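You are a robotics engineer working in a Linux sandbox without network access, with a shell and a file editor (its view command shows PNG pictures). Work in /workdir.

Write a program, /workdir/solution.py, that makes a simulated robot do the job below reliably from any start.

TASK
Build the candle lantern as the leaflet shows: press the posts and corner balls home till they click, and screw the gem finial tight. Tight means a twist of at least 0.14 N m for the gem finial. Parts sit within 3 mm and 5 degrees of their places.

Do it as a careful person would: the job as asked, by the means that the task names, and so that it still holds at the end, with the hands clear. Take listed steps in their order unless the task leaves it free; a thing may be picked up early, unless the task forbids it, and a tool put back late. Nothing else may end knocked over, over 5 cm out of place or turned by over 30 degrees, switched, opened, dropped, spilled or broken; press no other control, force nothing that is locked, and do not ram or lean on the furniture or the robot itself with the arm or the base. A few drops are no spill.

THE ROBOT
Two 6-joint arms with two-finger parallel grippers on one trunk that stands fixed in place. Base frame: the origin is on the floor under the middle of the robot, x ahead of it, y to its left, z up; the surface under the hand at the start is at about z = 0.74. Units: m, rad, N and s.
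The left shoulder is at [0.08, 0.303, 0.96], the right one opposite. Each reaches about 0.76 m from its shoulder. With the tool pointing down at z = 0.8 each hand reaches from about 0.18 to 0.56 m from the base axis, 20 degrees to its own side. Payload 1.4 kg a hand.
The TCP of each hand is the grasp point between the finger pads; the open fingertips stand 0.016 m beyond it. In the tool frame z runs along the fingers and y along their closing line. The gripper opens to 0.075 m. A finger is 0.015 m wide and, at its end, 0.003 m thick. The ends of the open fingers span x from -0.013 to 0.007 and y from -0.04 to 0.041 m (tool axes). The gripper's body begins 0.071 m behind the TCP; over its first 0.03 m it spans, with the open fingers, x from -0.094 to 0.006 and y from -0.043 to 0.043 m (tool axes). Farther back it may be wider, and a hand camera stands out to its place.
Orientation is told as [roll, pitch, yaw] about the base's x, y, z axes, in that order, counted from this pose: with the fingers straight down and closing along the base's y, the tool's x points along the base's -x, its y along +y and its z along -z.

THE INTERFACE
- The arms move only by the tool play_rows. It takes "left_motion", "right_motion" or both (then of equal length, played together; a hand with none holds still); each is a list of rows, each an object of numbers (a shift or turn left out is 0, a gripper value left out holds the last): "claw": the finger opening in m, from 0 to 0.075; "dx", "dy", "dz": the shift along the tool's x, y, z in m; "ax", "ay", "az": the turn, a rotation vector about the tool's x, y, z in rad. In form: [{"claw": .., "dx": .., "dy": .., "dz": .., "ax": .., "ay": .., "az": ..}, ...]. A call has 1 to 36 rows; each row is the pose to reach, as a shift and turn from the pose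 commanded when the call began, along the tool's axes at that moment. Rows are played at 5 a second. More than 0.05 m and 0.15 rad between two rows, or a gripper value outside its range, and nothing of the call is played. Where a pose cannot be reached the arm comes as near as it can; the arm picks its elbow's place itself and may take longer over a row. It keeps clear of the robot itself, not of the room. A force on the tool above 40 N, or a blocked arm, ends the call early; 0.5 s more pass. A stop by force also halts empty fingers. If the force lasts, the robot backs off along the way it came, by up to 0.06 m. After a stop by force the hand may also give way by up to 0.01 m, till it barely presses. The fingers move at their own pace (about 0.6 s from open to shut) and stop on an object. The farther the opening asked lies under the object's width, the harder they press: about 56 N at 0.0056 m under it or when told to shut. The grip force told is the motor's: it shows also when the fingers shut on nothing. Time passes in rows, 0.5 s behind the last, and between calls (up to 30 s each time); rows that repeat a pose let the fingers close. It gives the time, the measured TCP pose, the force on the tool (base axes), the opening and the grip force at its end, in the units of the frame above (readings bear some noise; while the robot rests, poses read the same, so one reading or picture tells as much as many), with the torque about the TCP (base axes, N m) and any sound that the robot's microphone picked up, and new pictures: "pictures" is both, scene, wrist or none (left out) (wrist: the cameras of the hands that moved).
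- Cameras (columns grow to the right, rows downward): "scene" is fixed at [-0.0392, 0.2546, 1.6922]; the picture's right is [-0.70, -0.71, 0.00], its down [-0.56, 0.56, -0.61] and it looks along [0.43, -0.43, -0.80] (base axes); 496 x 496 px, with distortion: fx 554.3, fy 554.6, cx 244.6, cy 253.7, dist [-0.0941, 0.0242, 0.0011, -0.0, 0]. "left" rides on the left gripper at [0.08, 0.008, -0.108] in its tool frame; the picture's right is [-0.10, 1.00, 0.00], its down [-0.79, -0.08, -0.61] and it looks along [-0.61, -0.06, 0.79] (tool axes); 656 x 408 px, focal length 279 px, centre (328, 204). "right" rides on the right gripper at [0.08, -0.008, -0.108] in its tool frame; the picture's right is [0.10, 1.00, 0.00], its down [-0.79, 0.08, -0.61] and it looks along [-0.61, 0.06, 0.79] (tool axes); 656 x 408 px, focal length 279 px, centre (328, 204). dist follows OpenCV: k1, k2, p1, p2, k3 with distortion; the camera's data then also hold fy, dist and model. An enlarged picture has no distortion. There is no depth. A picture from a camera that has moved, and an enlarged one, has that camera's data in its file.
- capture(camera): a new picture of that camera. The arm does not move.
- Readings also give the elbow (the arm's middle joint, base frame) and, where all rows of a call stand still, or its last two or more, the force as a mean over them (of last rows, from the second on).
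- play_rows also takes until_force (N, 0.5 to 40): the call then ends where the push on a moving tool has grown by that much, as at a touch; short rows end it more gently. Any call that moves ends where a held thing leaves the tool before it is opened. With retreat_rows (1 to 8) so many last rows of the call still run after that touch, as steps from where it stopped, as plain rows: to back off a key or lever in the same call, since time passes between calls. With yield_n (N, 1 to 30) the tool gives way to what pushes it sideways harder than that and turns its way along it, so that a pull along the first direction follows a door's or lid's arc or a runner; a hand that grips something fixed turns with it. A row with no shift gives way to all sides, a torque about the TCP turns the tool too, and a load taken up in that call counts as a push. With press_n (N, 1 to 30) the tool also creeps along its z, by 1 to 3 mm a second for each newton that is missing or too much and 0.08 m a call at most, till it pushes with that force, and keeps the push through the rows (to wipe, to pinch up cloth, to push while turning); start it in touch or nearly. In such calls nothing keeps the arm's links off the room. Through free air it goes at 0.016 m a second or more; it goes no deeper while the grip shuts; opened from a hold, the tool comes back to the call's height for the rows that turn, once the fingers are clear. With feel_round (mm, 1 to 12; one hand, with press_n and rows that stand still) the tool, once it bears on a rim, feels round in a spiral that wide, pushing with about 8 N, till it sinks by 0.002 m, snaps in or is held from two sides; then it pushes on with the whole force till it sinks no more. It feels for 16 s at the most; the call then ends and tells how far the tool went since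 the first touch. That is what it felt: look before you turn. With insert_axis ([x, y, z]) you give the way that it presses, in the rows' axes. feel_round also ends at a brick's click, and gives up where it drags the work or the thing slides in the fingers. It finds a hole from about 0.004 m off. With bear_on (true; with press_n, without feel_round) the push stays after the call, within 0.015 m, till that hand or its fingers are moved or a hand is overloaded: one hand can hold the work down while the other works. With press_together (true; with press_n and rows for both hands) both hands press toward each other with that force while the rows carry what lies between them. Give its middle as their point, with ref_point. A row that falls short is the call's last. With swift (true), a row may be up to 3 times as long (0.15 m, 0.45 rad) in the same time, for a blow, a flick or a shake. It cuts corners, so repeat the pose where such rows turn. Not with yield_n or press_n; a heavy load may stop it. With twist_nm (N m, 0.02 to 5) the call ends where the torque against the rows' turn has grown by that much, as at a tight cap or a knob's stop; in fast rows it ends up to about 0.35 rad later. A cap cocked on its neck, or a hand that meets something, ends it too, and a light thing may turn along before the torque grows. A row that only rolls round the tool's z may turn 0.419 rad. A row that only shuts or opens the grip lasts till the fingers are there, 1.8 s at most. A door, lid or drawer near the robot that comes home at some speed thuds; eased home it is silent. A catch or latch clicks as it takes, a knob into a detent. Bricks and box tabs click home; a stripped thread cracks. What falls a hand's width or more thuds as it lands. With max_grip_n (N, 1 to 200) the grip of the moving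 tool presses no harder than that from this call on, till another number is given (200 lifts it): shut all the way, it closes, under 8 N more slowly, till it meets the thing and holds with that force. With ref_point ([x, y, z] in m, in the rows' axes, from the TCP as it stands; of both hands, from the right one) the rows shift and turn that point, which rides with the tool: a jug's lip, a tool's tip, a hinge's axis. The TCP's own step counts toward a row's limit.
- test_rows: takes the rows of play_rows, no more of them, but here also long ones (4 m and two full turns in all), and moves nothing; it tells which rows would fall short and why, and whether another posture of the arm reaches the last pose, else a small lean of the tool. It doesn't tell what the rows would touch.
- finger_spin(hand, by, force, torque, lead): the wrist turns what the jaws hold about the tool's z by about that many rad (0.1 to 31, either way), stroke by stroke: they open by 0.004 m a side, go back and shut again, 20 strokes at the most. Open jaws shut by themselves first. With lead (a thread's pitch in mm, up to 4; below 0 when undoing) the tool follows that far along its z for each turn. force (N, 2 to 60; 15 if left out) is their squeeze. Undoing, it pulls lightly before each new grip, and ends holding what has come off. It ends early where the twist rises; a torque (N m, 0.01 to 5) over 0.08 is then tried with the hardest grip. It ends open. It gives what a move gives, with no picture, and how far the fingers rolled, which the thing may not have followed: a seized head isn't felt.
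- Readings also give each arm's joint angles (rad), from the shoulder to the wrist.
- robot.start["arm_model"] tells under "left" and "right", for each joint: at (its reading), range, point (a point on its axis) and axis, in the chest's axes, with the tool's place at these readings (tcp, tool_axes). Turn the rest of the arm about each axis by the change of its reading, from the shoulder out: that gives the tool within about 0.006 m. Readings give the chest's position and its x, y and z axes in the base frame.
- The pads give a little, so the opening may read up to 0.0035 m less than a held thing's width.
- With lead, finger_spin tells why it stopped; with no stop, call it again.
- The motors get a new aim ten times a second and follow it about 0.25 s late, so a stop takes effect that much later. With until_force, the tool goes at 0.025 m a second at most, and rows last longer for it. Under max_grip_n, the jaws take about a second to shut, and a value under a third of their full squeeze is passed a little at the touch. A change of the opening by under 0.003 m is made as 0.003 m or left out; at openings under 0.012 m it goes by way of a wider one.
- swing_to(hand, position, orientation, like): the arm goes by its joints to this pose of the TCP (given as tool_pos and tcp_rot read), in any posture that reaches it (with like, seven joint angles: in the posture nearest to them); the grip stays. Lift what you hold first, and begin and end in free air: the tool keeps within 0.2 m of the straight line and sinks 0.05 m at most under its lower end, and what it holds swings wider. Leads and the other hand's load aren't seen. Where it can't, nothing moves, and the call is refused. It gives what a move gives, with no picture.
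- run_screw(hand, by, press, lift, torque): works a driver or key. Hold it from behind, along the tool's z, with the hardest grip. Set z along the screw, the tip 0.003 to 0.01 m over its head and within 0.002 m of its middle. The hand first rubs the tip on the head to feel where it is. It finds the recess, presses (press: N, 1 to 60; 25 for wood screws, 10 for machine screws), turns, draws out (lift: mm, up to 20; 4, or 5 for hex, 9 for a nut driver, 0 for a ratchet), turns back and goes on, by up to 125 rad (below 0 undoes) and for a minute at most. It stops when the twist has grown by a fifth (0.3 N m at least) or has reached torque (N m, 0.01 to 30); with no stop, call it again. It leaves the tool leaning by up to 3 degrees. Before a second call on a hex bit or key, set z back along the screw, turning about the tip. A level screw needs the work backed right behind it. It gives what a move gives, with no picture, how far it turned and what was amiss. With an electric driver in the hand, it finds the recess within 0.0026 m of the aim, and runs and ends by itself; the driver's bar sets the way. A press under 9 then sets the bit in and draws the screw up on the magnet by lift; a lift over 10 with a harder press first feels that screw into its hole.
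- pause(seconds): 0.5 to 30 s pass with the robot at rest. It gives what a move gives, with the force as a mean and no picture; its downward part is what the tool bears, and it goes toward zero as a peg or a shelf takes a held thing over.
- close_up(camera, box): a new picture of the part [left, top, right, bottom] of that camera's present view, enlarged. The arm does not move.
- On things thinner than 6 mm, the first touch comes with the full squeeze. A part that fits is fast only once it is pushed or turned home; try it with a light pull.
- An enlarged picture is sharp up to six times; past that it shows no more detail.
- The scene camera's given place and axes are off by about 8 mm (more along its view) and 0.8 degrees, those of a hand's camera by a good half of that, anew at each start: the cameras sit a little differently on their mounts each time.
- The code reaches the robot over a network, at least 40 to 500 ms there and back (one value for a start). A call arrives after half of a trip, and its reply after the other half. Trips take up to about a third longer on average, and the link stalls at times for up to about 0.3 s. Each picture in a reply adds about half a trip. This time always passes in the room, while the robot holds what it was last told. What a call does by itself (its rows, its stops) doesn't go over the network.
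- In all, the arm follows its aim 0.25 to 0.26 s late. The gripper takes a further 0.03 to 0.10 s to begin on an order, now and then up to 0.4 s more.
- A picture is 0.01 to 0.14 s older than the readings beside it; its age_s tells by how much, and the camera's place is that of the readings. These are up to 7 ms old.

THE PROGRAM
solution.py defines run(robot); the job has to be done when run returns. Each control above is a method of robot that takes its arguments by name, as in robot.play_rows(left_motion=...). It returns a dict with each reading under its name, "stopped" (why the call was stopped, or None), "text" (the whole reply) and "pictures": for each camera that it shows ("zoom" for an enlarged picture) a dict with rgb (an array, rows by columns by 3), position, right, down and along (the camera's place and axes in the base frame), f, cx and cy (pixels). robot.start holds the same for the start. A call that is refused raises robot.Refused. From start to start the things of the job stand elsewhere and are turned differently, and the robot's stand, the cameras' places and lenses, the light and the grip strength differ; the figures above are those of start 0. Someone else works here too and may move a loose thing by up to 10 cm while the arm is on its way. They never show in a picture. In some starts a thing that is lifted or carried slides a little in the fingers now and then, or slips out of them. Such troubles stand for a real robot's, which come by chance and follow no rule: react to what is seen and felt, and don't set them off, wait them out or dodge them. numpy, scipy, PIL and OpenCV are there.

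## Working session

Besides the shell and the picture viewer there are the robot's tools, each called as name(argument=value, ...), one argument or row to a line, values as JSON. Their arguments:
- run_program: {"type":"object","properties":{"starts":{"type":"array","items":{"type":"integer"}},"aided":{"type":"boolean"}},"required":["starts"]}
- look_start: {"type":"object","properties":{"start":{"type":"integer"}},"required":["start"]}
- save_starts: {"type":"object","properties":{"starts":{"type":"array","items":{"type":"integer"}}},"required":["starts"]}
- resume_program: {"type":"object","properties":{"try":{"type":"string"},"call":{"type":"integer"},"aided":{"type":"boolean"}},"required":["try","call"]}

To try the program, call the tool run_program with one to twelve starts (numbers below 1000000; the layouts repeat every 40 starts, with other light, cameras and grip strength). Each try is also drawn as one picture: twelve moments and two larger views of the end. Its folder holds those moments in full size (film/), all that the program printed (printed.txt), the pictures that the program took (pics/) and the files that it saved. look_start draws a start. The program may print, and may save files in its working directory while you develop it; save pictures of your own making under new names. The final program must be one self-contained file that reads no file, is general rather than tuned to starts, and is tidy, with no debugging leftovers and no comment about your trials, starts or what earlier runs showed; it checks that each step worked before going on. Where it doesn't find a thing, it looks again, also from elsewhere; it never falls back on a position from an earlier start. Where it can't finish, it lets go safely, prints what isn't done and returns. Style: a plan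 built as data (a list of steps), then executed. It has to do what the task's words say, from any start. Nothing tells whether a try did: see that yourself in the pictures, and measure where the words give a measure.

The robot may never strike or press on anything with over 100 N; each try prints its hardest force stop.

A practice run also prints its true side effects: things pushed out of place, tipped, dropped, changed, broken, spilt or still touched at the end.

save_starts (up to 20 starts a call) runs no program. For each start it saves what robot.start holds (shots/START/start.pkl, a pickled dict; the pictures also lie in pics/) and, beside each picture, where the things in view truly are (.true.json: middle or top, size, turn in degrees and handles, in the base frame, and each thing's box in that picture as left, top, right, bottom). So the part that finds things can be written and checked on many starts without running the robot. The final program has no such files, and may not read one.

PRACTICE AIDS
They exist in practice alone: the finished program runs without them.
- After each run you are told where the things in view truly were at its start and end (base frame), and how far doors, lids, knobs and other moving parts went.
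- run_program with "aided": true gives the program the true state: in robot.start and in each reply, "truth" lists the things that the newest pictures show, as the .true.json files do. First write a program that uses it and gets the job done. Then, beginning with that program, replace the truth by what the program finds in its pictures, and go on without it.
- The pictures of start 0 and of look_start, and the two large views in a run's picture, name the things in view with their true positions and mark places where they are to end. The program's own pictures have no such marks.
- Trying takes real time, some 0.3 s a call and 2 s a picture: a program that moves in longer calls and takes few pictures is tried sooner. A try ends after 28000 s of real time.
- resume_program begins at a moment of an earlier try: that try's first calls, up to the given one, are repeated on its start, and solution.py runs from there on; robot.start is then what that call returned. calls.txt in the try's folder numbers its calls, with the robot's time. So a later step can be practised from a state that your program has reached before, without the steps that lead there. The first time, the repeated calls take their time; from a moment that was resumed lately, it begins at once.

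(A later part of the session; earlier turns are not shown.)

```bash
cd /workdir; cat src/c_parts.py; cat src/h_room.py
```

```text
# ---------------------------------------------------------------------------
# The kit (mm; each part's z is up as it sits in the lantern)
# ---------------------------------------------------------------------------

TABLE = 0.74
MAT = 8 * MM
CORNERS = np.array([(1, 1), (-1, 1), (-1, -1), (1, -1)])
QUARTERS = [turn(UP * k * math.pi / 2) for k in range(4)]
RACK_PITCH = 68
RACK_PLACES = (np.arange(4) - 1.5) * RACK_PITCH
X, Y, Z = np.eye(3)


def plinth_shape():
    s = Shape().lathe([(66, 2, 0), (70, 7, 0.5), (66, 11, 0), (66, 20, 1), (0, 20, 0)], 4, ribs=0)
    s.lathe([(66, 20, 0), (31.9, 20, 0.2), (31.9, 25.5, 0.6), (27.1, 25.5, 0.6), (27.1, 20, 0)], ribs=0)
    for corner in CORNERS:
        s.lathe([(9, 20, 0), (5.3, 20, 2), (5.3, 10, 0)], 4, 50 * corner, ribs=0, dark=1)
    return s.block([(66, 0), (66, 20)], 4).block([(70, 0), (70, 9)], 4).block([(31.9, 20), (31.9, 25.5)])


def cup_shape():
    s = Shape().lathe([(24.5, 0, 0), (26, 1.5, 0.7), (26, 24, 1), (21.1, 24, 1), (19.7, 22, 0.4), (19.7, 4, 0)])
    return s.block([(26, 0), (26, 24)])


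def candle_shape():
    s = Shape().lathe([(17.3, 0, 0), (19, 1.7, 1), (19, 46.5, 1), (0, 46.5, 0)])
    s.lathe([(2, 48, 0), (4.3, 53.5, 0), (0.7, 67, 0)])
    return s.block([(19, 0), (19, 46)]).block([(3.5, 46), (0.5, 67)], 4)


def post_shape():
    s = Shape()
    for R in QUARTERS:
        s.line(R @ (9, 9, 0), R @ (9, 9, 100), R @ X, R @ Y)
        for out, side in (R.T[:2], R.T[1::-1]):
            foot, flare, mouth = 9 * out + 2 * side, 9 * out + 2 * side + 96 * Z, 9 * out + 3.5 * side + 100 * Z
            s.line(foot, flare, out, -side, 0.7).line(flare, mouth, out, Z / 2 - side)
            s.line(mouth, 9 * (out + side) + 100 * Z, out, Z, 2).line(mouth, 3.5 * (out + side) + 100 * Z, Z, Z / 2 - side, 2)
            s.line(foot, 9 * (out + side), out, -Z, 2)
        s.solid(np.vstack([box_corners((2, 9), (2, 9), (0, 96)), box_corners((3.5, 9), (3.5, 9), (100,))]) @ R.T)
    s.lathe([(9, 100, 0), (3.9, 100, 1), (3.9, 105, 0), (2.2, 106.7, 1), (0, 106.7, 0)]).block([(3.9, 100), (3.9, 105), (2.2, 107)])
    s.lathe([(0, -10, 0), (3.5, -10, 1), (5, -8.5, 1), (5, 0, 0)], 4)
    return s.block([(3.5, -10), (5, -8.5), (5, 0)], 4).block([(4, 0), (4, 100)], 4)


def pane_shape():
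    s = Shape(3).box((-44, 44), (-1.5, 1.5), (0, 98), 1, 1, 1)
    window = np.array([(-36, 0, 8), (36, 0, 8), (36, 0, 90), (-36, 0, 90)])
    for face, (a, b) in itertools.product((Y, -Y), zip(window, np.roll(window, -1, 0))):
        s.line(a + 1.5 * face, b + 1.5 * face, face, face + 0.01 * (49 * Z - (a + b) / 2), 0.5)
    return s


def frame_shape():
    s = Shape().lathe([(37, 14.3, 0), (37, 0, 0.3), (64, 0, 0.5), (64, 14.3, 1), (37, 14.3, 1), (37, 0, 0)], 4, ribs=0.5)
    for corner, R in zip(CORNERS, QUARTERS):
        s.lathe([(9, 14.3, 0), (2.9, 14.3, 1), (2.9, 20.3, 0), (2, 21.5, 1), (0, 21.5, 0)], 0, 53 * corner)
        s.solid(box_corners((37, 64), (-64, 64), (0, 14)) @ R.T).block([(2.9, 14), (2.9, 21.7)], 4, 53 * corner)
    return s


def ball_shape():
    s = Shape(1).lathe([(3.2, 0, 0), (3.2, -7, 0.5), (4.2, -8, 1), (8.26, -8, 1), (11.5, -2, 0)], ribs=0)
    s.spheres.append((11.5 * MM, -8 * MM))
    return s.block([(8.26, -8), (11, -3), (11, 3), (8, 8), (3, 11)])


def roof_shape():
    s = Shape().lathe([(0, 0, 0), (40, 0, 0.5), (40, 4, 1), (15, 22, 0.7), (15, 38, 1), (0, 38, 0)], 4)
    s.lathe([(9, 38, 0), (2.4, 38, 1), (2.4, 46, 0), (1.8, 47, 0.5), (0, 47, 0)]).block([(2.2, 38), (2.2, 47)], 4)
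    return s.block([(40, 0), (40, 4), (15, 22)], 4).block([(15, 22), (15, 38)], 4).block([(36, -6), (36, 0)], 4)


def finial_shape():
    profile = [(8.4, 0), (13, 5), (13, 16), (7.5, 24.1)]
    s = Shape(1.5).lathe([(4, 0, 0)] + [(*p, 1) for p in profile] + [(0, 24.1, 0)], 8)
    return s.lathe([(3.3, 3, 0), (3.3, 0.1, 1.5), (3.8, 0, 0.7), (7, 0, 0)], 8, ribs=0, dark=-1).block(profile, 8)


def rack_shape():
    """The tray of the walls; its origin is on the table, in the middle of the row of posts."""
    s = Shape(6).box((-142, 149), (-29, 188), (0, 8), ribs=0).box((149, 155), (-29, 187), (0, 35), 0.3, 0, 0.3)
    s.box((-123.5, 123.5), (-15, 15), (8, 20), 0.7)
    for x, side in itertools.product(RACK_PLACES, (1, -1)):
        s.box((x + 2.2 * side, x + 10 * side)[::side], (75, 164), (8, 24.5), 0.5, 0.1)
    return s


def tray_shape():
    return Shape(6).box((-145, 145), (-128.5, 128.5), (0, 8), ribs=0).box((145, 151), (-128.5, 128.5), (0, 32), 0.3, 0, 0.3)


# A finger's sections: z, the x of its back edge, and the y of its inner and outer face.
FINGER = np.array([(16, -6.5, 0, 2.8), (-11, -30, 0.8, 7.6), (-25, -53, 1.7, 13.5), (-35, -95, 2.4, 17.6),
                   (-50, -95, 3, 24)])
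FINGER_FRONT = 5.6


@functools.lru_cache(maxsize=None)
def hand_shape(opening):
    """The gripper at an opening in whole tenths of a mm; its edges are those that its own camera sees."""
    s = Shape()
    for side in (1, -1):
        def at(x, y, z):
            return x, side * (y + opening / 20), z
        for a, b, other, weight in (((0, 16), (2.8, 16), Z, 3), ((2.8, 16), (7.6, -11), side * Y, 1),
                                    ((7.6, -11), (19.7, -40), side * Y, 1), ((0, 16), (0.8, -11), -side * Y, 0.3),
                                    ((0.8, -11), (2.7, -40), -side * Y, 0.3)):
            s.line(at(FINGER_FRONT, *a), at(FINGER_FRONT, *b), X, other, weight)
        s.line(at(-6.5, 0, 16), at(-30.3, 0.7, -12), -side * Y, Z - X).line(at(-6.5, 0, 16), at(FINGER_FRONT, 0, 16), -side * Y, Z)
        for pair in zip(FINGER, FINGER[1:]):
            s.solid([at(x, y, z) for z, back, *faces in pair for x in (back, FINGER_FRONT) for y in faces])
    half = max(46, opening / 20 + 24)
    s.solid(box_corners((-97, 8), (-half, half), (-85, -50))).solid(box_corners((-97, -10), (-33, 33), (-200, -85)))
    return s


@functools.lru_cache(maxsize=None)
def hand_hull(opening):
    """The gripper with its camera, at an opening in whole mm."""
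    s = Shape().add(hand_shape(10 * opening), np.eye(4))
    return s.solid(box_corners((64, 104), (-22, 22), (-134, -92))).solid(box_corners((-10, 70), (-10, 10), (-140, -110)))


# Colours as ranges of warmth, (red - blue) / (red + blue), and of brightness relative to the table.
TEAL, GOLD, SLATE = (-1, -0.25, 0.15, 9), (0.36, 1, 0.2, 9), (-0.3, 0.04, 0.2, 0.95)
PALE, GREY, TOP = (-0.12, 0.16, 0.66, 9), (-0.15, 0.15, 0.3, 9), (0.03, 1, 0.65, 9)


class Kind:
    """spins: how many turns about z look the same (0: round). rests: the tilt, height and roll of each way that it
    can lie. It is gripped along its y, where it is width thick, at one of the pinches (x, y, z, cost), with the
    fingertips reaching depth beyond. entry: how far above its seat it comes clear. drop: how far above its place it
    may be let go. echoes: the shifts at which it looks partly like itself. slants: how far the fingers may be askew
    to its faces when they take it."""

    def __init__(self, shape, spins, tint, rests=((0, 0),), width=0, pinches=(), depth=0, entry=0, leans=(0,),
                 twists=(0,), core=None, drop=0, echoes=(), slants=(0,)):
        self.shape, self.spins, self.tint, self.width, self.entry = shape, spins, tint, width * MM, entry * MM
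        self.drop, self.stands, self.slants = drop * MM, rests[0][0] == 0, slants
        self.echoes = [pose(side * shift * MM) for shift in echoes for side in (1, -1)]
        self.deep = entry > 50                              # it slides a long way down between guides
        self.narrowest = max(self.width - 3.5 * MM, MM)     # the least that the soft pads read when they hold it
        self.rests = [pose(UP * height * MM, turn(Y * tilt * DEG) @ turn(UP * sum(roll) * DEG))
                      for tilt, height, *roll in rests]
        self.corners = np.vstack(shape.corners)
        self.middle = (self.corners.min(0) + self.corners.max(0)) / 2
        self.radius = np.linalg.norm(self.corners - self.middle, axis=1).max()
        inside = np.random.default_rng(0).uniform(self.corners.min(0), self.corners.max(0), (2000, 3))
        self.core = inside[shape.distance(inside) < -MM][:30] if core is None else np.array(core) * MM
        self.turns = np.array([yawed(a) for a in np.linspace(0, 2 * math.pi, spins or 24, endpoint=False)])
        self.pad = np.array([-2, 0, FINGER[0, 0] - depth]) * MM
        self.top = max((pinch[2] * MM for pinch in pinches), default=0) + self.pad[2]
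        ways = list(itertools.product(pinches, twists, np.arange(-180, 180, 12), leans))
        self.grasps = np.array([tool_pose(np.array(pinch[:3]) * MM, *np.radians(angles)) @ pose(-self.pad)
                                for pinch, *angles in ways])
        self.awkward = np.array([pinch[3] + (lean / 22) ** 2 for pinch, _, _, lean in ways])

    def slanted(self, grasps, slant):
        return grasps @ pose(self.pad, turn(X * slant * DEG)) @ pose(-self.pad)

    def yaws(self, rest, step):
        """The turns about the vertical that are worth telling apart when it lies in this way."""
        upright = abs(rest[2, 2]) > 0.99
        span = {0: 0, 1: 40 * DEG}.get(self.spins, 2 * math.pi / max(self.spins, 1)) if upright else 2 * math.pi
        count = max(1, math.ceil(span / step))
        return (np.arange(count) - count // 2) * span / count


PANE_BORDER = [(x, 0, z) for x in range(-40, 41, 10) for z in (54, 74, 94) if abs(x) == 40 or z == 94]
PANE_PINCHES = [(0, 0, 86, 1), (-14, 0, 76, 0), (14, 0, 76, 0), (-26, 0, 86, 2), (26, 0, 86, 2)]
PLINTH = Kind(plinth_shape(), 4, PALE, ((0, 0),), 63.8, [(0, 0, 23, 0)], 2, 8, twists=range(0, 360, 15))
PLINTH.turns = PLINTH.turns[:1]     # it keeps its heading when it is moved
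CUP = Kind(cup_shape(), 0, GOLD, ((0, 0), (180, 24), (90, 26)), 52, [(0, 0, 18, 0)], 9, 5)
CANDLE = Kind(candle_shape(), 0, PALE, ((0, 0), (90, 19), (21, 3)), 38, [(0, 0, 33, 0), (0, 0, 14, 0.5)], 9, 21)
POST = Kind(post_shape(), 4, GREY, ((90, 9),), 18, [(0, 0, 78, 0), (0, 0, 89, 1), (0, 0, 45, 3)], 8, 10)
MIRROR, PANE = (Kind(pane_shape(), 2, tint, ((90, 1.5, 90),), 3, PANE_PINCHES, 10, 98, core=PANE_BORDER,
                     slants=range(-20, 21, 5)) for tint in (GOLD, GREY))
FRAME = Kind(frame_shape(), 4, PALE, ((0, 0),), 27, [(0, y, z, z / 2 - 4) for y in (50.5, -50.5) for z in (8, 10)], 5, 7,
             echoes=(27 * X, 27 * Y))
BALL = Kind(ball_shape(), 0, GREY, ((0, 9),), 23, [(0, 0, 0, 0)], 4.5, 8, (0, -14, 14, -28, 28), drop=2)
ROOF = Kind(roof_shape(), 4, (-0.12, 0.16, 0.45, 9), ((0, 6),), 30, [(0, 0, 31, 0)], 6, 7)
FINIAL = Kind(finial_shape(), 8, TEAL, ((0, 0), (180, 24), (90, 13), (124.2, 19.8), (47.4, 6.2)), 27.5, [(0, 0, 11, 0)], 6, 3)

POST_HOLES = [pose((x * MM, 0, 20 * MM)) for x in RACK_PLACES]
PANE_SLOTS = [pose((x * MM, 120 * MM, MAT), QUARTERS[1]) for x in RACK_PLACES]
TRAY = Kind(tray_shape(), 1, SLATE)
RACK = Kind(rack_shape(), 1, SLATE, core=list(itertools.product(range(-130, 131, 30), (-24, 30, 55, 178), (8,))))
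FULL_RACK = Kind(functools.reduce(lambda shape, hole: shape.add(POST.shape, hole), POST_HOLES, rack_shape()), 1, SLATE,
                 core=RACK.core / MM)
# Stretches along the open lanes of the rack's mat: inside its near end, past its far end, inside that, and before the near end.
MAT_ENDS = np.array([list(itertools.product(x + np.arange(-18, 19, 9), (-23, 28, 40, 52, 64, 178), (4,)))
                     for x in (-108, 185, 115, -176)]) * MM
FLAT = (PLINTH, TRAY, RACK, FULL_RACK)


# ---------------------------------------------------------------------------
# Clearance and paths
# ---------------------------------------------------------------------------

CELL = 2.5 * MM
GRID_CORNER, GRID_SIZE = np.array([-0.15, -0.95]), np.array([420, 760])
MARGINS = np.array([0, 1, 2, 4, 6, 8, 12, 18, 24])
STAND = Shape().solid(box_corners((-80, 152), (-442, 442), (806, 862)))     # the platform that bears the arms
UNDER_STAND = Shape().solid(box_corners((-80, 120), (-410, 410), (740, 862)))
NEVER = 1e6


@functools.lru_cache(maxsize=None)
def hand_spheres(opening):
    """Spheres (x, y, z, radius) in the tool frame that cover the hand at an opening in whole mm."""
    spheres = []
    for z in (16, 13, 10, 7, 3, -3, -11, -20, -28, -35, -48):
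        back, inner, outer = (np.interp(-z, -FINGER[:, 0], FINGER[:, k]) for k in (1, 2, 3))
        for x in np.linspace(back, 7, min(7, 2 + int((7 - back) / 12))):
            faces = (inner, outer) if x in (back, 7) else (outer,)
            spheres += [(x, side * (opening / 2 + y), z, 0) for side in (1, -1) for y in faces]
    half = max(46, opening / 2 + 24) - 14
    spheres += [(x, y, -68, 18) for x in np.linspace(-82, -8, 4) for y in np.linspace(-half, half, 4)]
    spheres += [(-52, 0, -100, 40), (-44, 0, -135, 34), (-44, 0, -170, 36), (-44, 0, -200, 36)]
    spheres += [(0, 0, -130, 10), (25, 0, -125, 10), (50, 0, -120, 10), (84, 0, -112, 24)]
    return np.array(spheres) * MM


@functools.lru_cache(maxsize=None)
def skin(kind):
    """Points on a part's outside."""
    corners = kind.corners[ConvexHull(kind.corners).vertices]
    points = np.array([a + (b - a) * k / 6 for a, b in itertools.combinations(corners, 2) for k in range(1, 6)])
    points = points[np.abs(kind.shape.distance(points)) < MM]
    return np.vstack([corners, points[np.unique(np.round(points / (16 * MM)), axis=0, return_index=True)[1]]])


class Room:
    """Height maps of the given (shape, pose) pairs on the table, widened by each of the margins. other is the
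    second arm, whose limbs count as nearer by the factor wariness; shunned are (chain, tool pose) pairs that have not
    worked; leeway is added to every clearance."""

    def __init__(self, things, other=None, shunned=()):
        self.other, self.shunned, self.leeway, self.wariness = other, shunned, 0, 2.4
        heights = np.full(GRID_SIZE, TABLE, np.float32)
        for shape, T in things + [(UNDER_STAND, np.eye(4))]:
            for planes, corners in zip(shape.solids, shape.corners):
                self.paint(heights, planes @ inv(T), moved(T, corners))
        maps = [heights]
        for grow in np.diff(MARGINS):
            maps.append(cv2.dilate(maps[-1], cv2.getStructuringElement(cv2.MORPH_ELLIPSE, (2 * grow + 1,) * 2)))
        self.maps = np.stack(maps, -1).reshape(-1, len(maps))

    @staticmethod
    def paint(heights, planes, corners):
        low, high = (np.clip((bound[:2] - GRID_CORNER) / CELL + pad, 0, GRID_SIZE).astype(int)
                     for bound, pad in ((corners.min(0), -1), (corners.max(0), 3)))
        cells = np.stack(np.mgrid[low[0]:high[0], low[1]:high[1]], -1) * CELL + GRID_CORNER
        rise = np.where(np.abs(planes[:, 2]) < 1e-4, 1e-4, planes[:, 2])
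        bounds = -(cells @ planes[:, :2].T + planes[:, 3] - 0.4 * CELL * np.linalg.norm(planes[:, :2], axis=1)) / rise
        top = np.where(rise > 0, bounds, corners[:, 2].max()).min(-1)
        bottom = np.where(rise < 0, bounds, corners[:, 2].min()).max(-1)
        patch = heights[low[0]:high[0], low[1]:high[1]]
        patch[:] = np.maximum(patch, np.where(top >= bottom, top, 0))

    def heights(self, points):
        cells = np.clip(np.rint((points[..., :2] - GRID_CORNER) / CELL), 0, GRID_SIZE - 1).astype(np.int32)
        return self.maps[cells[..., 0] * GRID_SIZE[1] + cells[..., 1]]

    def clearance(self, chain, q, spheres):
        """The least distance of the arm, with these spheres in its tool frame, to anything, at each posture."""
        joints, _, T = chain.frames(q)
        limbs = joints[:, 3:4] + (joints[:, 2:3] - joints[:, 3:4]) * np.array([0, 0.2, 0.4, 0.6])[:, None]
        points = np.concatenate([spheres[:, :3] @ T[:, :3, :3].transpose(0, 2, 1) + T[:, None, :3, 3], limbs], 1)
        radii = np.r_[spheres[:, 3], [38 * MM] * 4]
        free = np.minimum(points[..., 2:].astype(np.float32) - self.heights(points), (MARGINS + 0.4) * CELL).max(-1)
        low, high = STAND.corners[0][[0, -1]]
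        near = points[..., 0] < high[0] + 0.08
        free[near] = np.minimum(free[near], np.linalg.norm(points[near] - points[near].clip(low, high), axis=1) - 11 * MM)
        bulky, upper = np.flatnonzero(spheres[:, 3]), unit(joints[:, 2:3] - joints[:, 1:2])
        out = points[:, bulky] - joints[:, 1:2]
        aside = out - upper * np.clip((out * upper).sum(-1, keepdims=True), 0, chain.upper)
        own = np.minimum(np.linalg.norm(aside, axis=-1) - 42 * MM, np.linalg.norm(points[:, bulky] - chain.base, axis=-1) - 60 * MM)
        free[:, bulky] = np.minimum(free[:, bulky], own)
        free -= radii
        if self.other:
            shape, place, limbs = self.other
            near = np.linalg.norm(T[:, :3, 3] - place[:3, 3], axis=1) < 0.55
            there = points[near].reshape(-1, 3)
            to_hand, to_limbs = (apart.reshape(-1, len(radii)) - radii for apart in (
                shape.distance(moved(inv(place), there)), np.linalg.norm(there[:, None] - limbs, axis=-1).min(1) - 42 * MM))
            free[near] = np.min([free[near], to_hand, to_limbs / self.wariness], axis=0)
        return free.min(1) + self.leeway

    def costs(self, chain, tools, spheres, lifts=(), least=0.3 * MM):
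        """How awkward each tool pose is, if it must also be reached when shifted by each of the lifts."""
        shape, tools = tools.shape[:-2], tools.reshape(-1, 4, 4)
        q, room = chain.solve(tools)
        for lift in lifts:
            room = np.minimum(room, chain.solve(lift(tools))[1] + 0.035)
        costs = np.full(len(tools), NEVER)
        reached = np.flatnonzero((room > 0.07) & (tools[:, 2, 3] - 0.12 * tools[:, 2, 2] > TABLE + 0.05))
        for batch in np.array_split(reached, 1 + len(reached) // 500):
            if len(batch):
                free = self.clearance(chain, q[batch], spheres)
                costs[batch] = np.where(free > least, 4 * MM / (np.abs(free) + MM) + 0.02 / room[batch] ** 2
                                        + 0.1 * q[batch, 4] ** 2, NEVER)
        return (costs + sum(3 * likeness(tools, T) for owner, T in self.shunned if owner is chain)).reshape(shape)

    def blind(self, eyes, targets):
        """Whether something stands in the view from each eye to its target."""
        points = eyes[..., None, :] + (targets - eyes)[..., None, :] * np.linspace(0.1, 0.7, 10)[:, None]
        return (self.heights(points)[..., 1] > points[..., 2]).any(-1)

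    def risk(self, chain, a, b, spheres, ends):
        """What it costs that the joint motion from a to b comes near things. The ends of the whole way are given as
        (tool position, clearance): close to them, less is asked."""
        q = np.linspace(a, b, 3 + int(np.abs(b - a).max() / 0.025))
        at, free = chain.tool(q)[:, :3, 3], self.clearance(chain, q, spheres)
        wanted, needed = (np.minimum(most, np.min([there + slope * np.linalg.norm(at - end, axis=1) for end, there in ends],
                                                  axis=0) - 1.5 * MM) for slope, most in ((0.2, 19 * MM), (0.01, 6 * MM)))
        return NEVER if (free < needed).any() else 200 * max(0, (wanted - free).max())

    def path(self, chain, start, goal, spheres, rng):
        """Postures that lead from start to goal, found on a small road map whose edges are checked on demand."""
        nodes = np.array([start, goal])
        tools = chain.tool(nodes)
        ends = list(zip(tools[:, :3, 3], self.clearance(chain, nodes, spheres)))
        if not self.risk(chain, start, goal, spheres, ends):
            return [goal]
        for T, q in zip(tools, nodes):
            inward = unit((chain.base - T[:3, 3]) * [1, 1, 0])
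            above = [raised(T, h) for h in (0.02, 0.04, 0.07, 0.1, 0.14, 0.18, 0.23)] + [backed(d)(T) for d in (0.015, 0.04, 0.08)]
            above += [nudged(T, np.r_[UP * rng.uniform(0.02, 0.3) + inward * rng.uniform(-0.07, 0.15) + rng.normal(0, 0.025, 3),
                                      np.cross(UP, inward) * rng.uniform(0, 0.5)]) for _ in range(24)]
            above += [nudged(backed(0.03)(T), rng.normal(0, [0.035] * 3 + [0.1] * 3)) for _ in range(8)]
            postures, room = chain.solve(np.array(above))
            nodes = np.vstack([nodes, postures[room > 0.03], [[q[0], 0.1, 1.3, 1.1, 0, 0], [q[0], 0.1, 1.4, 1.3, 0, q[5]]]])
        nodes = np.vstack([nodes[:2], nodes[2:][self.clearance(chain, nodes[2:], spheres) > 0]])
        at = chain.tool(nodes)[:, :3, 3]
        lengths = np.linalg.norm(at[:, None] - at, axis=-1) + 0.15 * np.linalg.norm(nodes[:, None] - nodes, axis=-1) + 0.04
        checked = np.eye(len(nodes), dtype=bool)
        while True:
            usable = lengths if checked.sum() < len(nodes) + 400 else np.where(checked, lengths, NEVER)
            distance, before = dijkstra(usable, indices=0, return_predecessors=True)
            if distance[1] > NEVER / 2:
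                return None
            route = [1]
            while route[0]:
                route.insert(0, before[route[0]])
            edge = next((edge for edge in zip(route, route[1:]) if not checked[edge]), None)
            if edge is None:
                return list(nodes[route[1:]])
            lengths[edge] += self.risk(chain, *nodes[list(edge)], spheres, ends)
            checked[edge] = True
```

```bash
cd /workdir; cat dev/lg.sh; cat dev/ov.py | head -40; W=150 dev/lg.sh 36 48 1076 1180 'grep -v xxxx' | head -170
```

```text
#!/bin/bash
# lg.sh RUN START [from] [to] [grep -v pattern]
f=/workdir/runs/$(printf %03d $1)_start$2/log.txt; [ -f $f ] || f=$(ls /workdir/runs/$(printf %03d $1)_*/log.txt | head -1)
awk -v a=${3:-0} -v b=${4:-99999} '{if(substr($1,1,1)=="["){n=substr($1,2)+0} if(n>=a&&n<=b)print}' $f | sed -E 's/^\[([0-9]+) [0-9]+ [0-9]+s\]/\1/; s/ +/ /g; s/play_rows/pl/; s/measure/m/' | grep -Ev "${5:-^$}" | cut -c1-${W:-170}
import sys,glob,cv2,numpy as np
# ov.py RUN cols scale prefixes...
run=glob.glob('/workdir/runs/%03d_*%s'%(int(sys.argv[1].split(':')[0]),'start'+sys.argv[1].split(':')[1] if ':' in sys.argv[1] else ''))[0];cols=int(sys.argv[2]);z=float(sys.argv[3]);ims=[]
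for a in sys.argv[4:]:
    n,_,name=a.partition('_')
    fs=sorted(glob.glob(f'{run}/o/{int(n):04d}_{name}*.jpg')) if n.isdigit() else sorted(glob.glob(f'{run}/{a}'))
    ims+=[cv2.resize(cv2.imread(f),None,fx=z,fy=z,interpolation=cv2.INTER_AREA) for f in fs]
h=max(i.shape[0] for i in ims);w=max(i.shape[1] for i in ims);ims=[cv2.copyMakeBorder(i,0,h-i.shape[0],0,w-i.shape[1],0) for i in ims]
while len(ims)%cols:ims.append(ims[0]*0)
cv2.imwrite('/workdir/tmp/a.png',np.vstack([np.hstack(ims[i:i+cols]) for i in range(0,len(ims),cols)]))
1076 pl l 2 [0. 0. 0. 0. 0. 0.] F[ 0. -0. -2.] T[-0.01 0.02 -0.02] w14.4 
1076 CHECKPOINT near right ball
1077 pl l 16 [-353.4 294.42 -67.73 -1.17 -0.4 8.66] F[ 0. -2. -0.] T[0.02 0.01 0.02] w14.4 
1078 FETCH ball 4 right cost 1.9 tilt 6 [-2. 0. 11.5] slant 0
1079 pl r 17 [184.43 415.46 181.34 -0.49 3.39 -50.14] F[ 8. 0. -0.] T[0.05 0.08 0.05] w36.3 
1080 m r ball 4 False sup 0.12 seen 0.93 surp -1 moved [0. 0. 0. 0. 0. 0.] z4.5
1081 m r right True sup 0.78 seen 1.00 surp 0 moved [-0. -0. 0. 0. -0. 0.] z2.6
1082 pl r 1 [ 3.24 6.02 0.47 -0.22 0.35 -0.36] F[-5. -0. -0.] T[-0.03 -0.04 0.01] w36.3 
1082 TROUBLE near right ball : the ball 4 is not where it should be
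1084 pl r 8 [ 88.73 -82.25 -166.11 0.21 -7.6 22.37] F[3. 1. 1.] T[-0.01 -0.06 0.02] w14.4 
1085 m r plinth True sup 0.81 seen 0.15 surp 1 moved [ 1.5 -1. -0.2 -0. -0.1 -0.4] z1.0
1085 m r rack None sup 0.57 seen 0.01 surp -1 moved [-0. 0. -0. -0. -0. -0.] z1.0
1085 m r tray True sup 0.84 seen 0.67 surp 4 moved [-0.6 -1.3 0.7 -0. -0.1 -0.1] z1.0
1086 m r ball 4 False sup 0.09 seen 0.94 surp -1 moved [ 0. 0. -0. -0. 0. -0.] z4.5
1087 examine ball 4 sup 0.72 seen 0.95 col 0.90 [ 0.47 -0.4 0.75] tilt 3/0
1087 FRONT 284.20559431744994 206.06242831856125
1088 FETCH ball 4 right cost 2.0 tilt 2 [-0.52 1.93 11.5 ] slant 0
1089 pl r 10 [-171.15 -125.05 188.05 2.73 2.89 52.43] F[ 5. -1. -1.] T[ 0.05 0.05 -0.01] w36.3 
1090 m r ball 4 True sup 0.68 seen 0.93 surp 5 moved [-2.2 -0.8 2. 1.8 -0.4 -0.4] z4.5
1091 m r right True sup 0.85 seen 1.00 surp 0 moved [-0. 0. 0. -0. 0. 0.] z2.6
1092 pl r 3 [ 2.92 -0.1 18.69 -0.99 2.07 -0.23] F[ 1. -0. 1.] T[-0.01 0.08 0.02] w36.3 
1093 pl r 1 [ 1.73 0.4 0.09 0.37 0.47 -0.37] F[ 2. -1. -0.] T[0. 0.04 0.01] w36.3 
1094 m r ball 4 True sup 0.61 seen 0.93 surp 1 moved [-0.4 -0.2 0.5 0.3 -0.1 -0.1] z4.5
1095 m r right True sup 0.83 seen 1.00 surp 0 moved [-0. 0. 0. -0. 0. -0.] z2.6
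1096 pl r 3 [-0.27 -0.32 20.15 -0.18 0.12 0.31] F[ 1. -0. 1.] T[-0.02 0.03 -0.01] w36.3 
1097 pl r 1 [ 1.7 0.49 0.06 -0.07 0.13 -0. ] F[ 1. -1. 1.] T[0. 0.04 0.02] w36.3 
1098 pl r 1 [ 1.24 0.35 0.05 -0.07 0.13 -0.12] F[ 4. -1. -1.] T[-0.05 0.02 -0.03] w36.3 
1099 pl r 2 [0. 0. 0. 0. 0. 0.] F[-2. 1. 1.] T[-0.04 0. -0.01] w20.7 
1100 pl r 6 [ 0.77 -0.21 -35.2 -0.04 0.09 0.06] F[-0. 0. -0.] T[-0.04 -0.04 -0.02] w20.7 
1101 m r ball 4 True sup 0.73 seen 0.60 surp 2 moved [ 0.1 0.5 1.6 -0.6 2. -0.5] z4.5
1102 m r ball 4 True sup 0.70 seen 0.60 surp 0 moved [-0. 0.1 0.2 -0. -0. -0. ] z4.5
1102 PLACE costs [1.31 1.41 1.51]
1104 pl r 29 [ 493.07 -47.63 -276.84 -115.34 -53.1 -136.71] F[2. 2. 0.] T[-0.04 0.05 0.02] w20.7 
1105 m r ball 4 True sup 0.71 seen 0.68 surp 0 moved [ 0.1 -0.2 -0.1 -13.6 0.4 -14. ] z4.5
1106 pl l 27 [ 324.26 -331.24 -88.21 88.83 -71.25 137.16] F[4. 3. 2.] T[ 0.02 0.08 -0.05] w30.6 
1107 m l ball 4 True sup 0.93 seen 0.48 surp 0 moved [ -0.5 -0.2 -0.6 -153.5 33.4 -72.3] z4.5
1107 TROUBLE near right ball : the hole of the ball 4 does not show
1108 m r ball 4 True sup 0.75 seen 0.58 surp 0 moved [ 0.1 -0.2 -0.1 -101.4 13.9 -86.4] z4.5
1108 PLACE costs [ 4.08 4.5 1000000.82]
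1109 pl l 27 [ 111.93 -138.71 -435.94 -88.02 71.71 -136.76] F[-2. -3. -2.] T[ 0. -0.07 -0.07] w30.6 
1111 pl r 7 [ 6.02 -37.35 -100.78 1.47 10.24 -31.62] F[ 3. 1. -1.] T[ 0.05 -0.04 0.01] w20.7 
1112 m r ball 4 True sup 0.71 seen 0.59 surp 0 moved [-0. 0.2 -0. -0. 0. -0.1] z4.5
1113 pl l 21 [ 384.64 -416.33 -116.16 72.33 -6.33 91.38] F[-4. 1. -3.] T[0.01 0.02 0.11] w30.6 
1114 m l ball 4 True sup 0.71 seen 0.48 surp 1 moved [ -1. 0.2 2. 164.6 51.2 20.3] z4.5
1114 TROUBLE near right ball : the hole of the ball 4 does not show
1115 m r ball 4 True sup 0.66 seen 0.57 surp 0 moved [ 0. -0. -0. -165.5 -51.6 -12.3] z4.5
1115 PLACE costs [3.55 3.62 3.68]
1116 pl l 21 [ 317.91 158.2 -456.59 -72.34 6.3 -91.43] F[-2. -5. -2.] T[ 0.03 -0.03 0.02] w30.6 
1118 pl r 5 [ -0.39 50.25 -0.85 -12.5 -15.16 -2.74] F[-2. 1. -0.] T[-0.01 -0.04 -0.03] w20.7 
1119 m r ball 4 True sup 0.74 seen 0.56 surp 0 moved [ 0. -0. -0. 0. 0. 0.] z4.5
1120 pl l 25 [ 407.09 -392.81 -61.02 83.77 36.17 27.15] F[ 2. -1. -0.] T[0.08 0.02 0. ] w30.6 
1121 m l ball 4 True sup 0.80 seen 0.55 surp 1 moved [ -0.6 -0.3 1.8 -1.3 90.9 -130.7] z4.5
1121 TROUBLE near right ball : the hole of the ball 4 does not show
1122 m r ball 4 True sup 0.75 seen 0.57 surp 0 moved [ 0. -0. -0. 76. 48.3 89.7] z4.5
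1122 PLACE costs [3.73 3.84 4. ]
1123 pl l 25 [ -58.4 56.18 -563.59 -83.73 -36.06 -27.29] F[-1. -3. -2.] T[ 0. -0.06 0.07] w30.6 
1125 pl r 8 [ 18.99 10.85 204.15 0.94 6.23 5.34] F[2. 0. 1.] T[-0.1 0.03 0.07] w20.7 
1126 m r ball 4 True sup 0.78 seen 0.57 surp 0 moved [-0. 0.1 -0. -0. -0. -0. ] z4.5
1127 pl l 20 [ 283.22 -260.37 -6.67 54.31 -53.67 104.73] F[2. 0. 2.] T[0.04 0.07 0.04] w30.6 
1128 m l ball 4 True sup 0.73 seen 0.50 surp 2 moved [ 1.7 0.1 -1.8 122.8 67.7 106.1] z4.5
1128 TROUBLE near right ball : the hole of the ball 4 does not show
1129 m r ball 4 True sup 0.73 seen 0.56 surp 0 moved [ -0. 0. -0. -120.5 -66.5 -109.4] z4.5
1129 PLACE costs [3.56 3.7 3.72]
1130 pl l 20 [ 195.37 161.48 -289.75 -54.21 53.88 -104.66] F[-4. -8. -4.] T[ 0.03 -0.05 -0.05] w30.6 
1132 pl r 19 [ -27.83 7.21 -216.58 6.88 0.07 118.58] F[ 4. -1. 2.] T[-0.04 0. 0.04] w20.7 
1133 m r ball 4 True sup 0.78 seen 0.57 surp 0 moved [-0.1 -0.2 0. -0. 0. -0. ] z4.5
1134 pl l 34 [ 424.55 -383.1 -70.19 75.32 -153.15 143.25] F[ 4. -2. -0.] T[0.05 0.08 0. ] w30.6 
1135 m l ball 4 True sup 0.71 seen 0.60 surp 6 moved [ -3.7 0.5 1.6 -53.5 24.3 164.4] z4.5
1135 TROUBLE near right ball : the hole of the ball 4 does not show
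1136 m r ball 4 True sup 0.75 seen 0.57 surp 0 moved [ -0.1 -0.1 0. 55.7 -25.6 -163.6] z4.5
1136 PLACE costs [1000000.8 1000000.8 1000000.8]
1136 REGRASP direct 1000000.8 down 1000006.6 over 27.1 [ 0.55 -0.04 -0.84]
1137 pl l 34 [-101.23 -50.9 -563.87 -76.26 152.37 -143.39] F[-2. -2. -2.] T[ 0. -0.06 -0.06] w30.6 
1139 pl r 24 [ -79.22 -34.39 148.38 40.03 -19.18 -149.41] F[ 0. -1. 5.] T[-0.08 0.1 0.01] w20.4 
1140 m r ball 4 True sup 0.72 seen 0.63 surp 0 moved [ -0.1 0.1 -0. -15.2 -4.3 -45.3] z4.5
1141 pl l 32 [ 256.25 -375.4 -29.33 1.48 90.53 23.55] F[ 5. -1. 3.] T[0. 0.06 0.06] w36.6 
1141 SHORT left hand out of reach, approached as far as the arm can: row 18 (row 18: joint 4 at its end (1 is at the shoulder); short by 0.015 m and 0
1141 NOT THERE 2 [ -3.18 -94.69 -13.92 -21.09 91.23 18.91] [-0.2 0.47 1.02 1.53 0.2 0.05] (array([-0.21, 1.53, 0.24, 2.92, 0.87, 0.24]), np.float64(-1
1142 pl l 21 [ 17.53 -90.88 30.2 39.82 77.88 -39.86] F[-6. 0. -4.] T[ 0. -0.08 0.01] w36.6 
1142 SHORT left hand out of reach, approached as far as the arm can: row 7 (row 7: joint 4 at its end (1 is at the shoulder); short by 0.003 m and 0.0
1142 NOT THERE 2 [ 37.48 -71.29 -15.89 -12.34 87.75 15.9 ] [-0.22 0.37 1.18 1.53 0.34 0.06] (array([-0.21, 1.53, 0.24, 2.92, 0.87, 0.24]), np.float64(
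1143 pl l 21 [-18.79 -51.57 37.48 34.62 70.7 -44.61] F[-6. 0. -4.] T[0.04 0.02 0.02] w36.6 
1143 SHORT left hand out of reach, approached as far as the arm can: row 7 (row 7: joint 4 at its end (1 is at the shoulder); short by 0.016 m and 0.1
1143 NOT THERE 2 [-30.56 -64.77 -18.52 -4.59 93.85 8.93] [-0.15 0.59 0.87 1.53 0.5 0.14] (array([-0.21, 1.53, 0.24, 2.92, 0.87, 0.24]), np.float64(-1.
1144 pl l 21 [ 49.66 -61.52 41.41 27.74 72.74 -54.48] F[4. 2. 1.] T[ 0.05 0.01 -0.02] w36.6 
1144 SHORT left hand out of reach, approached as far as the arm can: row 10 (row 10: joint 4 at its end (1 is at the shoulder); short by 0.005 m and 0
1144 NOT THERE 2 [ 36.84 -37.57 17.71 2.55 76.56 5.82] [-0.19 0.53 1.21 1.53 0.65 0.12] (array([-0.21, 1.53, 0.24, 2.92, 0.87, 0.24]), np.float64(-1.3
1144 TROUBLE near right ball : the left arm finds no way to its place
1145 m r ball 4 True sup 0.77 seen 0.64 surp 0 moved [-0. 0. -0. 0.9 0.9 -1.4] z4.5
1145 PLACE costs [1000000.42 1000000.42 1000000.42]
1145 REGRASP direct 1000000.4 down 1000006.2 over 23.6 [-0.22 -0.35 -0.91]
1146 pl l 15 [ 248.01 285.43 -204.25 -32.79 -25.16 -65.98] F[2. 3. 0.] T[-0.02 -0.03 -0.03] w36.6 
1148 pl r 32 [110.77 -71.8 -88.8 -11.61 55.6 203.46] F[-1. 0. -1.] T[-0.09 -0.06 -0.06] w20.4 
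1149 m r ball 4 True sup 0.74 seen 0.61 surp 0 moved [ 0.1 0. -0. 0.8 2.1 1.6] z4.5
1150 pl l 25 [ 343.82 -476.18 -96.25 107.48 -11.32 65.78] F[ 2. -1. 1.] T[0. 0.01 0.04] w36.6 
1151 m l ball 4 True sup 0.91 seen 0.50 surp 2 moved [ -1.2 0.3 2.7 88.5 -17.3 -87.4] z4.5
1152 m l left True sup 0.84 seen 1.00 surp 0 moved [ 0. -0. 0. -0. -0. -0.] z2.7
1153 pl l 3 [ 1.81 -13.02 15.81 1.39 0.45 0.46] F[ 1. 2. -3.] T[-0.03 -0.06 -0.11] w36.6 
1154 pl l 1 [-1.96 2.91 2.47 -0.47 -0.61 0.05] F[-0. 1. 0.] T[ 0.02 -0.01 -0.08] w36.6 
1155 pl l 1 [-1.13 1.52 0.39 -0.13 0.17 -0.04] F[-2. 2. 0.] T[-0.02 -0.04 -0.03] w36.6 
1156 pl l 1 [-0.79 1.07 0.29 -0.23 0.23 -0.24] F[-3. 2. -2.] T[-0.04 0.01 -0.02] w36.6 
1157 m l ball 4 True sup 0.93 seen 0.46 surp 0 moved [ 0.5 0.3 0.4 -0. -0.1 0.1] z4.5
1158 m l left True sup 0.84 seen 1.00 surp 0 moved [ 0. -0. 0. -0. -0. -0.] z2.7
1159 pl l 3 [ 2.28 1.52 19.42 0.16 -0.11 0.14] F[-2. 2. 0.] T[-0.01 -0.05 -0.05] w36.6 
1160 pl l 1 [ 1.33 1.05 -0.27 -0.06 -0.18 0.01] F[-1. 1. 0.] T[-0.02 0.05 -0.07] w36.6 
1161 pl l 2 [0. 0. 0. 0. 0. 0.] F[1. 1. 0.] T[ 0.04 0.07 -0.09] w21.3 
1162 pl r 2 [0. 0. 0. 0. 0. 0.] F[-1. -0. -1.] T[-0.06 0.01 -0.01] w36.6 
1163 pl r 5 [ -1.55 0.35 -37.67 0.35 -0.2 0.22] F[ 5. -1. 2.] T[-0.12 0.02 -0.04] w36.6 
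1164 m r ball 4 True sup 0.58 seen 0.35 surp 7 moved [ 2.8 1.8 -1.8 121.4 58.6 4.4] z4.5
1165 m l ball 4 True sup 0.85 seen 0.64 surp 3 moved [ -0.3 -1.7 -0.3 -94.2 -98.4 -18.1] z4.5
1166 m l ball 4 True sup 0.83 seen 0.64 surp 0 moved [ 0.1 -0.2 0.1 -0.1 0. 0.1] z4.5
1166 PLACE costs [2.59 2.64 5.37]
1167 pl r 18 [-107.28 -251.55 -407.89 61.73 -37.22 4.61] F[-3. 6. -4.] T[-0.01 -0.06 -0.08] w36.6 
1169 pl l 21 [ 13.45 39.45 -97.3 -34.66 26.54 124.38] F[ 3. -3. -1.] T[-0.13 0.01 0.08] w21.3 
1170 m l ball 4 True sup 0.76 seen 0.64 surp 1 moved [-0. -0.5 -0. -0. -0. -0.1] z4.5
1171 pl r 26 [ 313.25 480.66 -85.74 -71.86 -73.97 -136.94] F[-3. -0. -2.] T[-0.02 0. -0.08] w30.6 
1172 m r ball 4 True sup 0.76 seen 0.69 surp 0 moved [ 0.5 0.4 0.3 -9.6 -8.1 -26. ] z4.5
1172 INSPECT [ 0.92 -0.12 -0.37]
1173 m l ball 4 True sup 0.71 seen 0.61 surp 0 moved [ 0. -0.3 -0. -0. -0. -0. ] z4.5
1173 PLACE costs [1000003.36 1000003.36 1000003.36]
1173 REGRASP direct 1000003.4 down 1000009.1 over 1000006.8 [ 0.92 -0.12 -0.37]
1173 TROUBLE near right ball : there is no place to put the ball 4 down
1174 m l ball 4 True sup 0.73 seen 0.62 surp 0 moved [ 0. -0.1 -0. -0. -0. -0. ] z4.5
1174 PLACE costs [1000003.36 1000003.36 1000003.36]
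1174 REGRASP direct 1000003.4 down 1000009.1 over 1000006.8 [ 0.92 -0.12 -0.37]
1174 TROUBLE near right ball : there is no place to put the ball 4 down
1175 m l ball 4 True sup 0.70 seen 0.61 surp 0 moved [ 0. -0.2 -0. -0. -0. -0. ] z4.5
1175 PLACE costs [1000003.36 1000003.36 1000003.37]
1175 REGRASP direct 1000003.4 down 1000009.2 over 1000006.9 [ 0.92 -0.12 -0.37]
1175 TROUBLE near right ball : there is no place to put the ball 4 down
1176 m l ball 4 True sup 0.71 seen 0.62 surp 0 moved [-0. -0.1 -0. -0. -0. -0. ] z4.5
1176 PLACE costs [1000003.36 1000003.36 1000003.37]
1176 REGRASP direct 1000003.4 down 1000009.2 over 1000006.9 [ 0.92 -0.12 -0.37]
1176 TROUBLE near right ball : there is no place to put the ball 4 down
1177 m l ball 4 True sup 0.71 seen 0.62 surp 0 moved [ 0. -0. -0. -0. -0. -0.] z4.5
1177 PLACE costs [1000003.36 1000003.36 1000003.37]
1177 REGRASP direct 1000003.4 down 1000009.2 over 1000006.9 [ 0.92 -0.12 -0.37]
1177 TROUBLE near right ball : there is no place to put the ball 4 down
1177 plinth room [382.1 66.1 752.5] yaw 22 tilt 0
1177 rack room [494.2 287.2 757.6] yaw 2 tilt 0
1177 frame plinth [381.9 66.1 870.8] yaw 22 tilt 0
1177 roof room [ 572.8 -314.1 772.9] yaw -0 tilt 0
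1177 cup plinth [382.3 65.7 771.9] yaw -158 tilt 0
1177 candle cup [381.7 65.7 797.2] yaw -143 tilt 0
1177 finial room [ 337.4 -324.1 751.9] yaw 157 tilt 29
1177 ball 1 frame [312.7 95. 884.4] yaw -83 tilt 0
1177 ball 2 frame [451. 37.5 884.4] yaw -98 tilt 0
1177 ball 3 frame [410.7 135.1 884. ] yaw 7 tilt 0
1177 ball 4 left [ 408.9 30.2 1035.5] yaw -150 tilt 98
1177 tray room [ 496.6 -229.6 755.9] yaw -0 tilt 0
1177 post 1 plinth [409.6 131.4 808.6] yaw 22 tilt 0
1177 post 2 plinth [447.2 38.6 808.7] yaw -68 tilt 0
1177 post 3 plinth [316.8 93.5 808.2] yaw -158 tilt 0
1177 post 4 plinth [354.3 1. 808.6] yaw -69 tilt 0
1177 mirror plinth [429.9 86. 809.1] yaw -70 tilt 2
1177 pane 1 plinth [363.8 112.7 808.8] yaw 22 tilt 0
1177 pane 2 plinth [401.3 21.6 808.9] yaw 22 tilt 2
1177 pane 3 plinth [335.5 47.3 808.8] yaw 113 tilt 1
1178 pl r 26 [ 151.23 197.22 -523.23 71.53 74.17 136.29] F[ 2. -1. 1.] T[ 0.01 -0.03 -0.02] w30.6 
```

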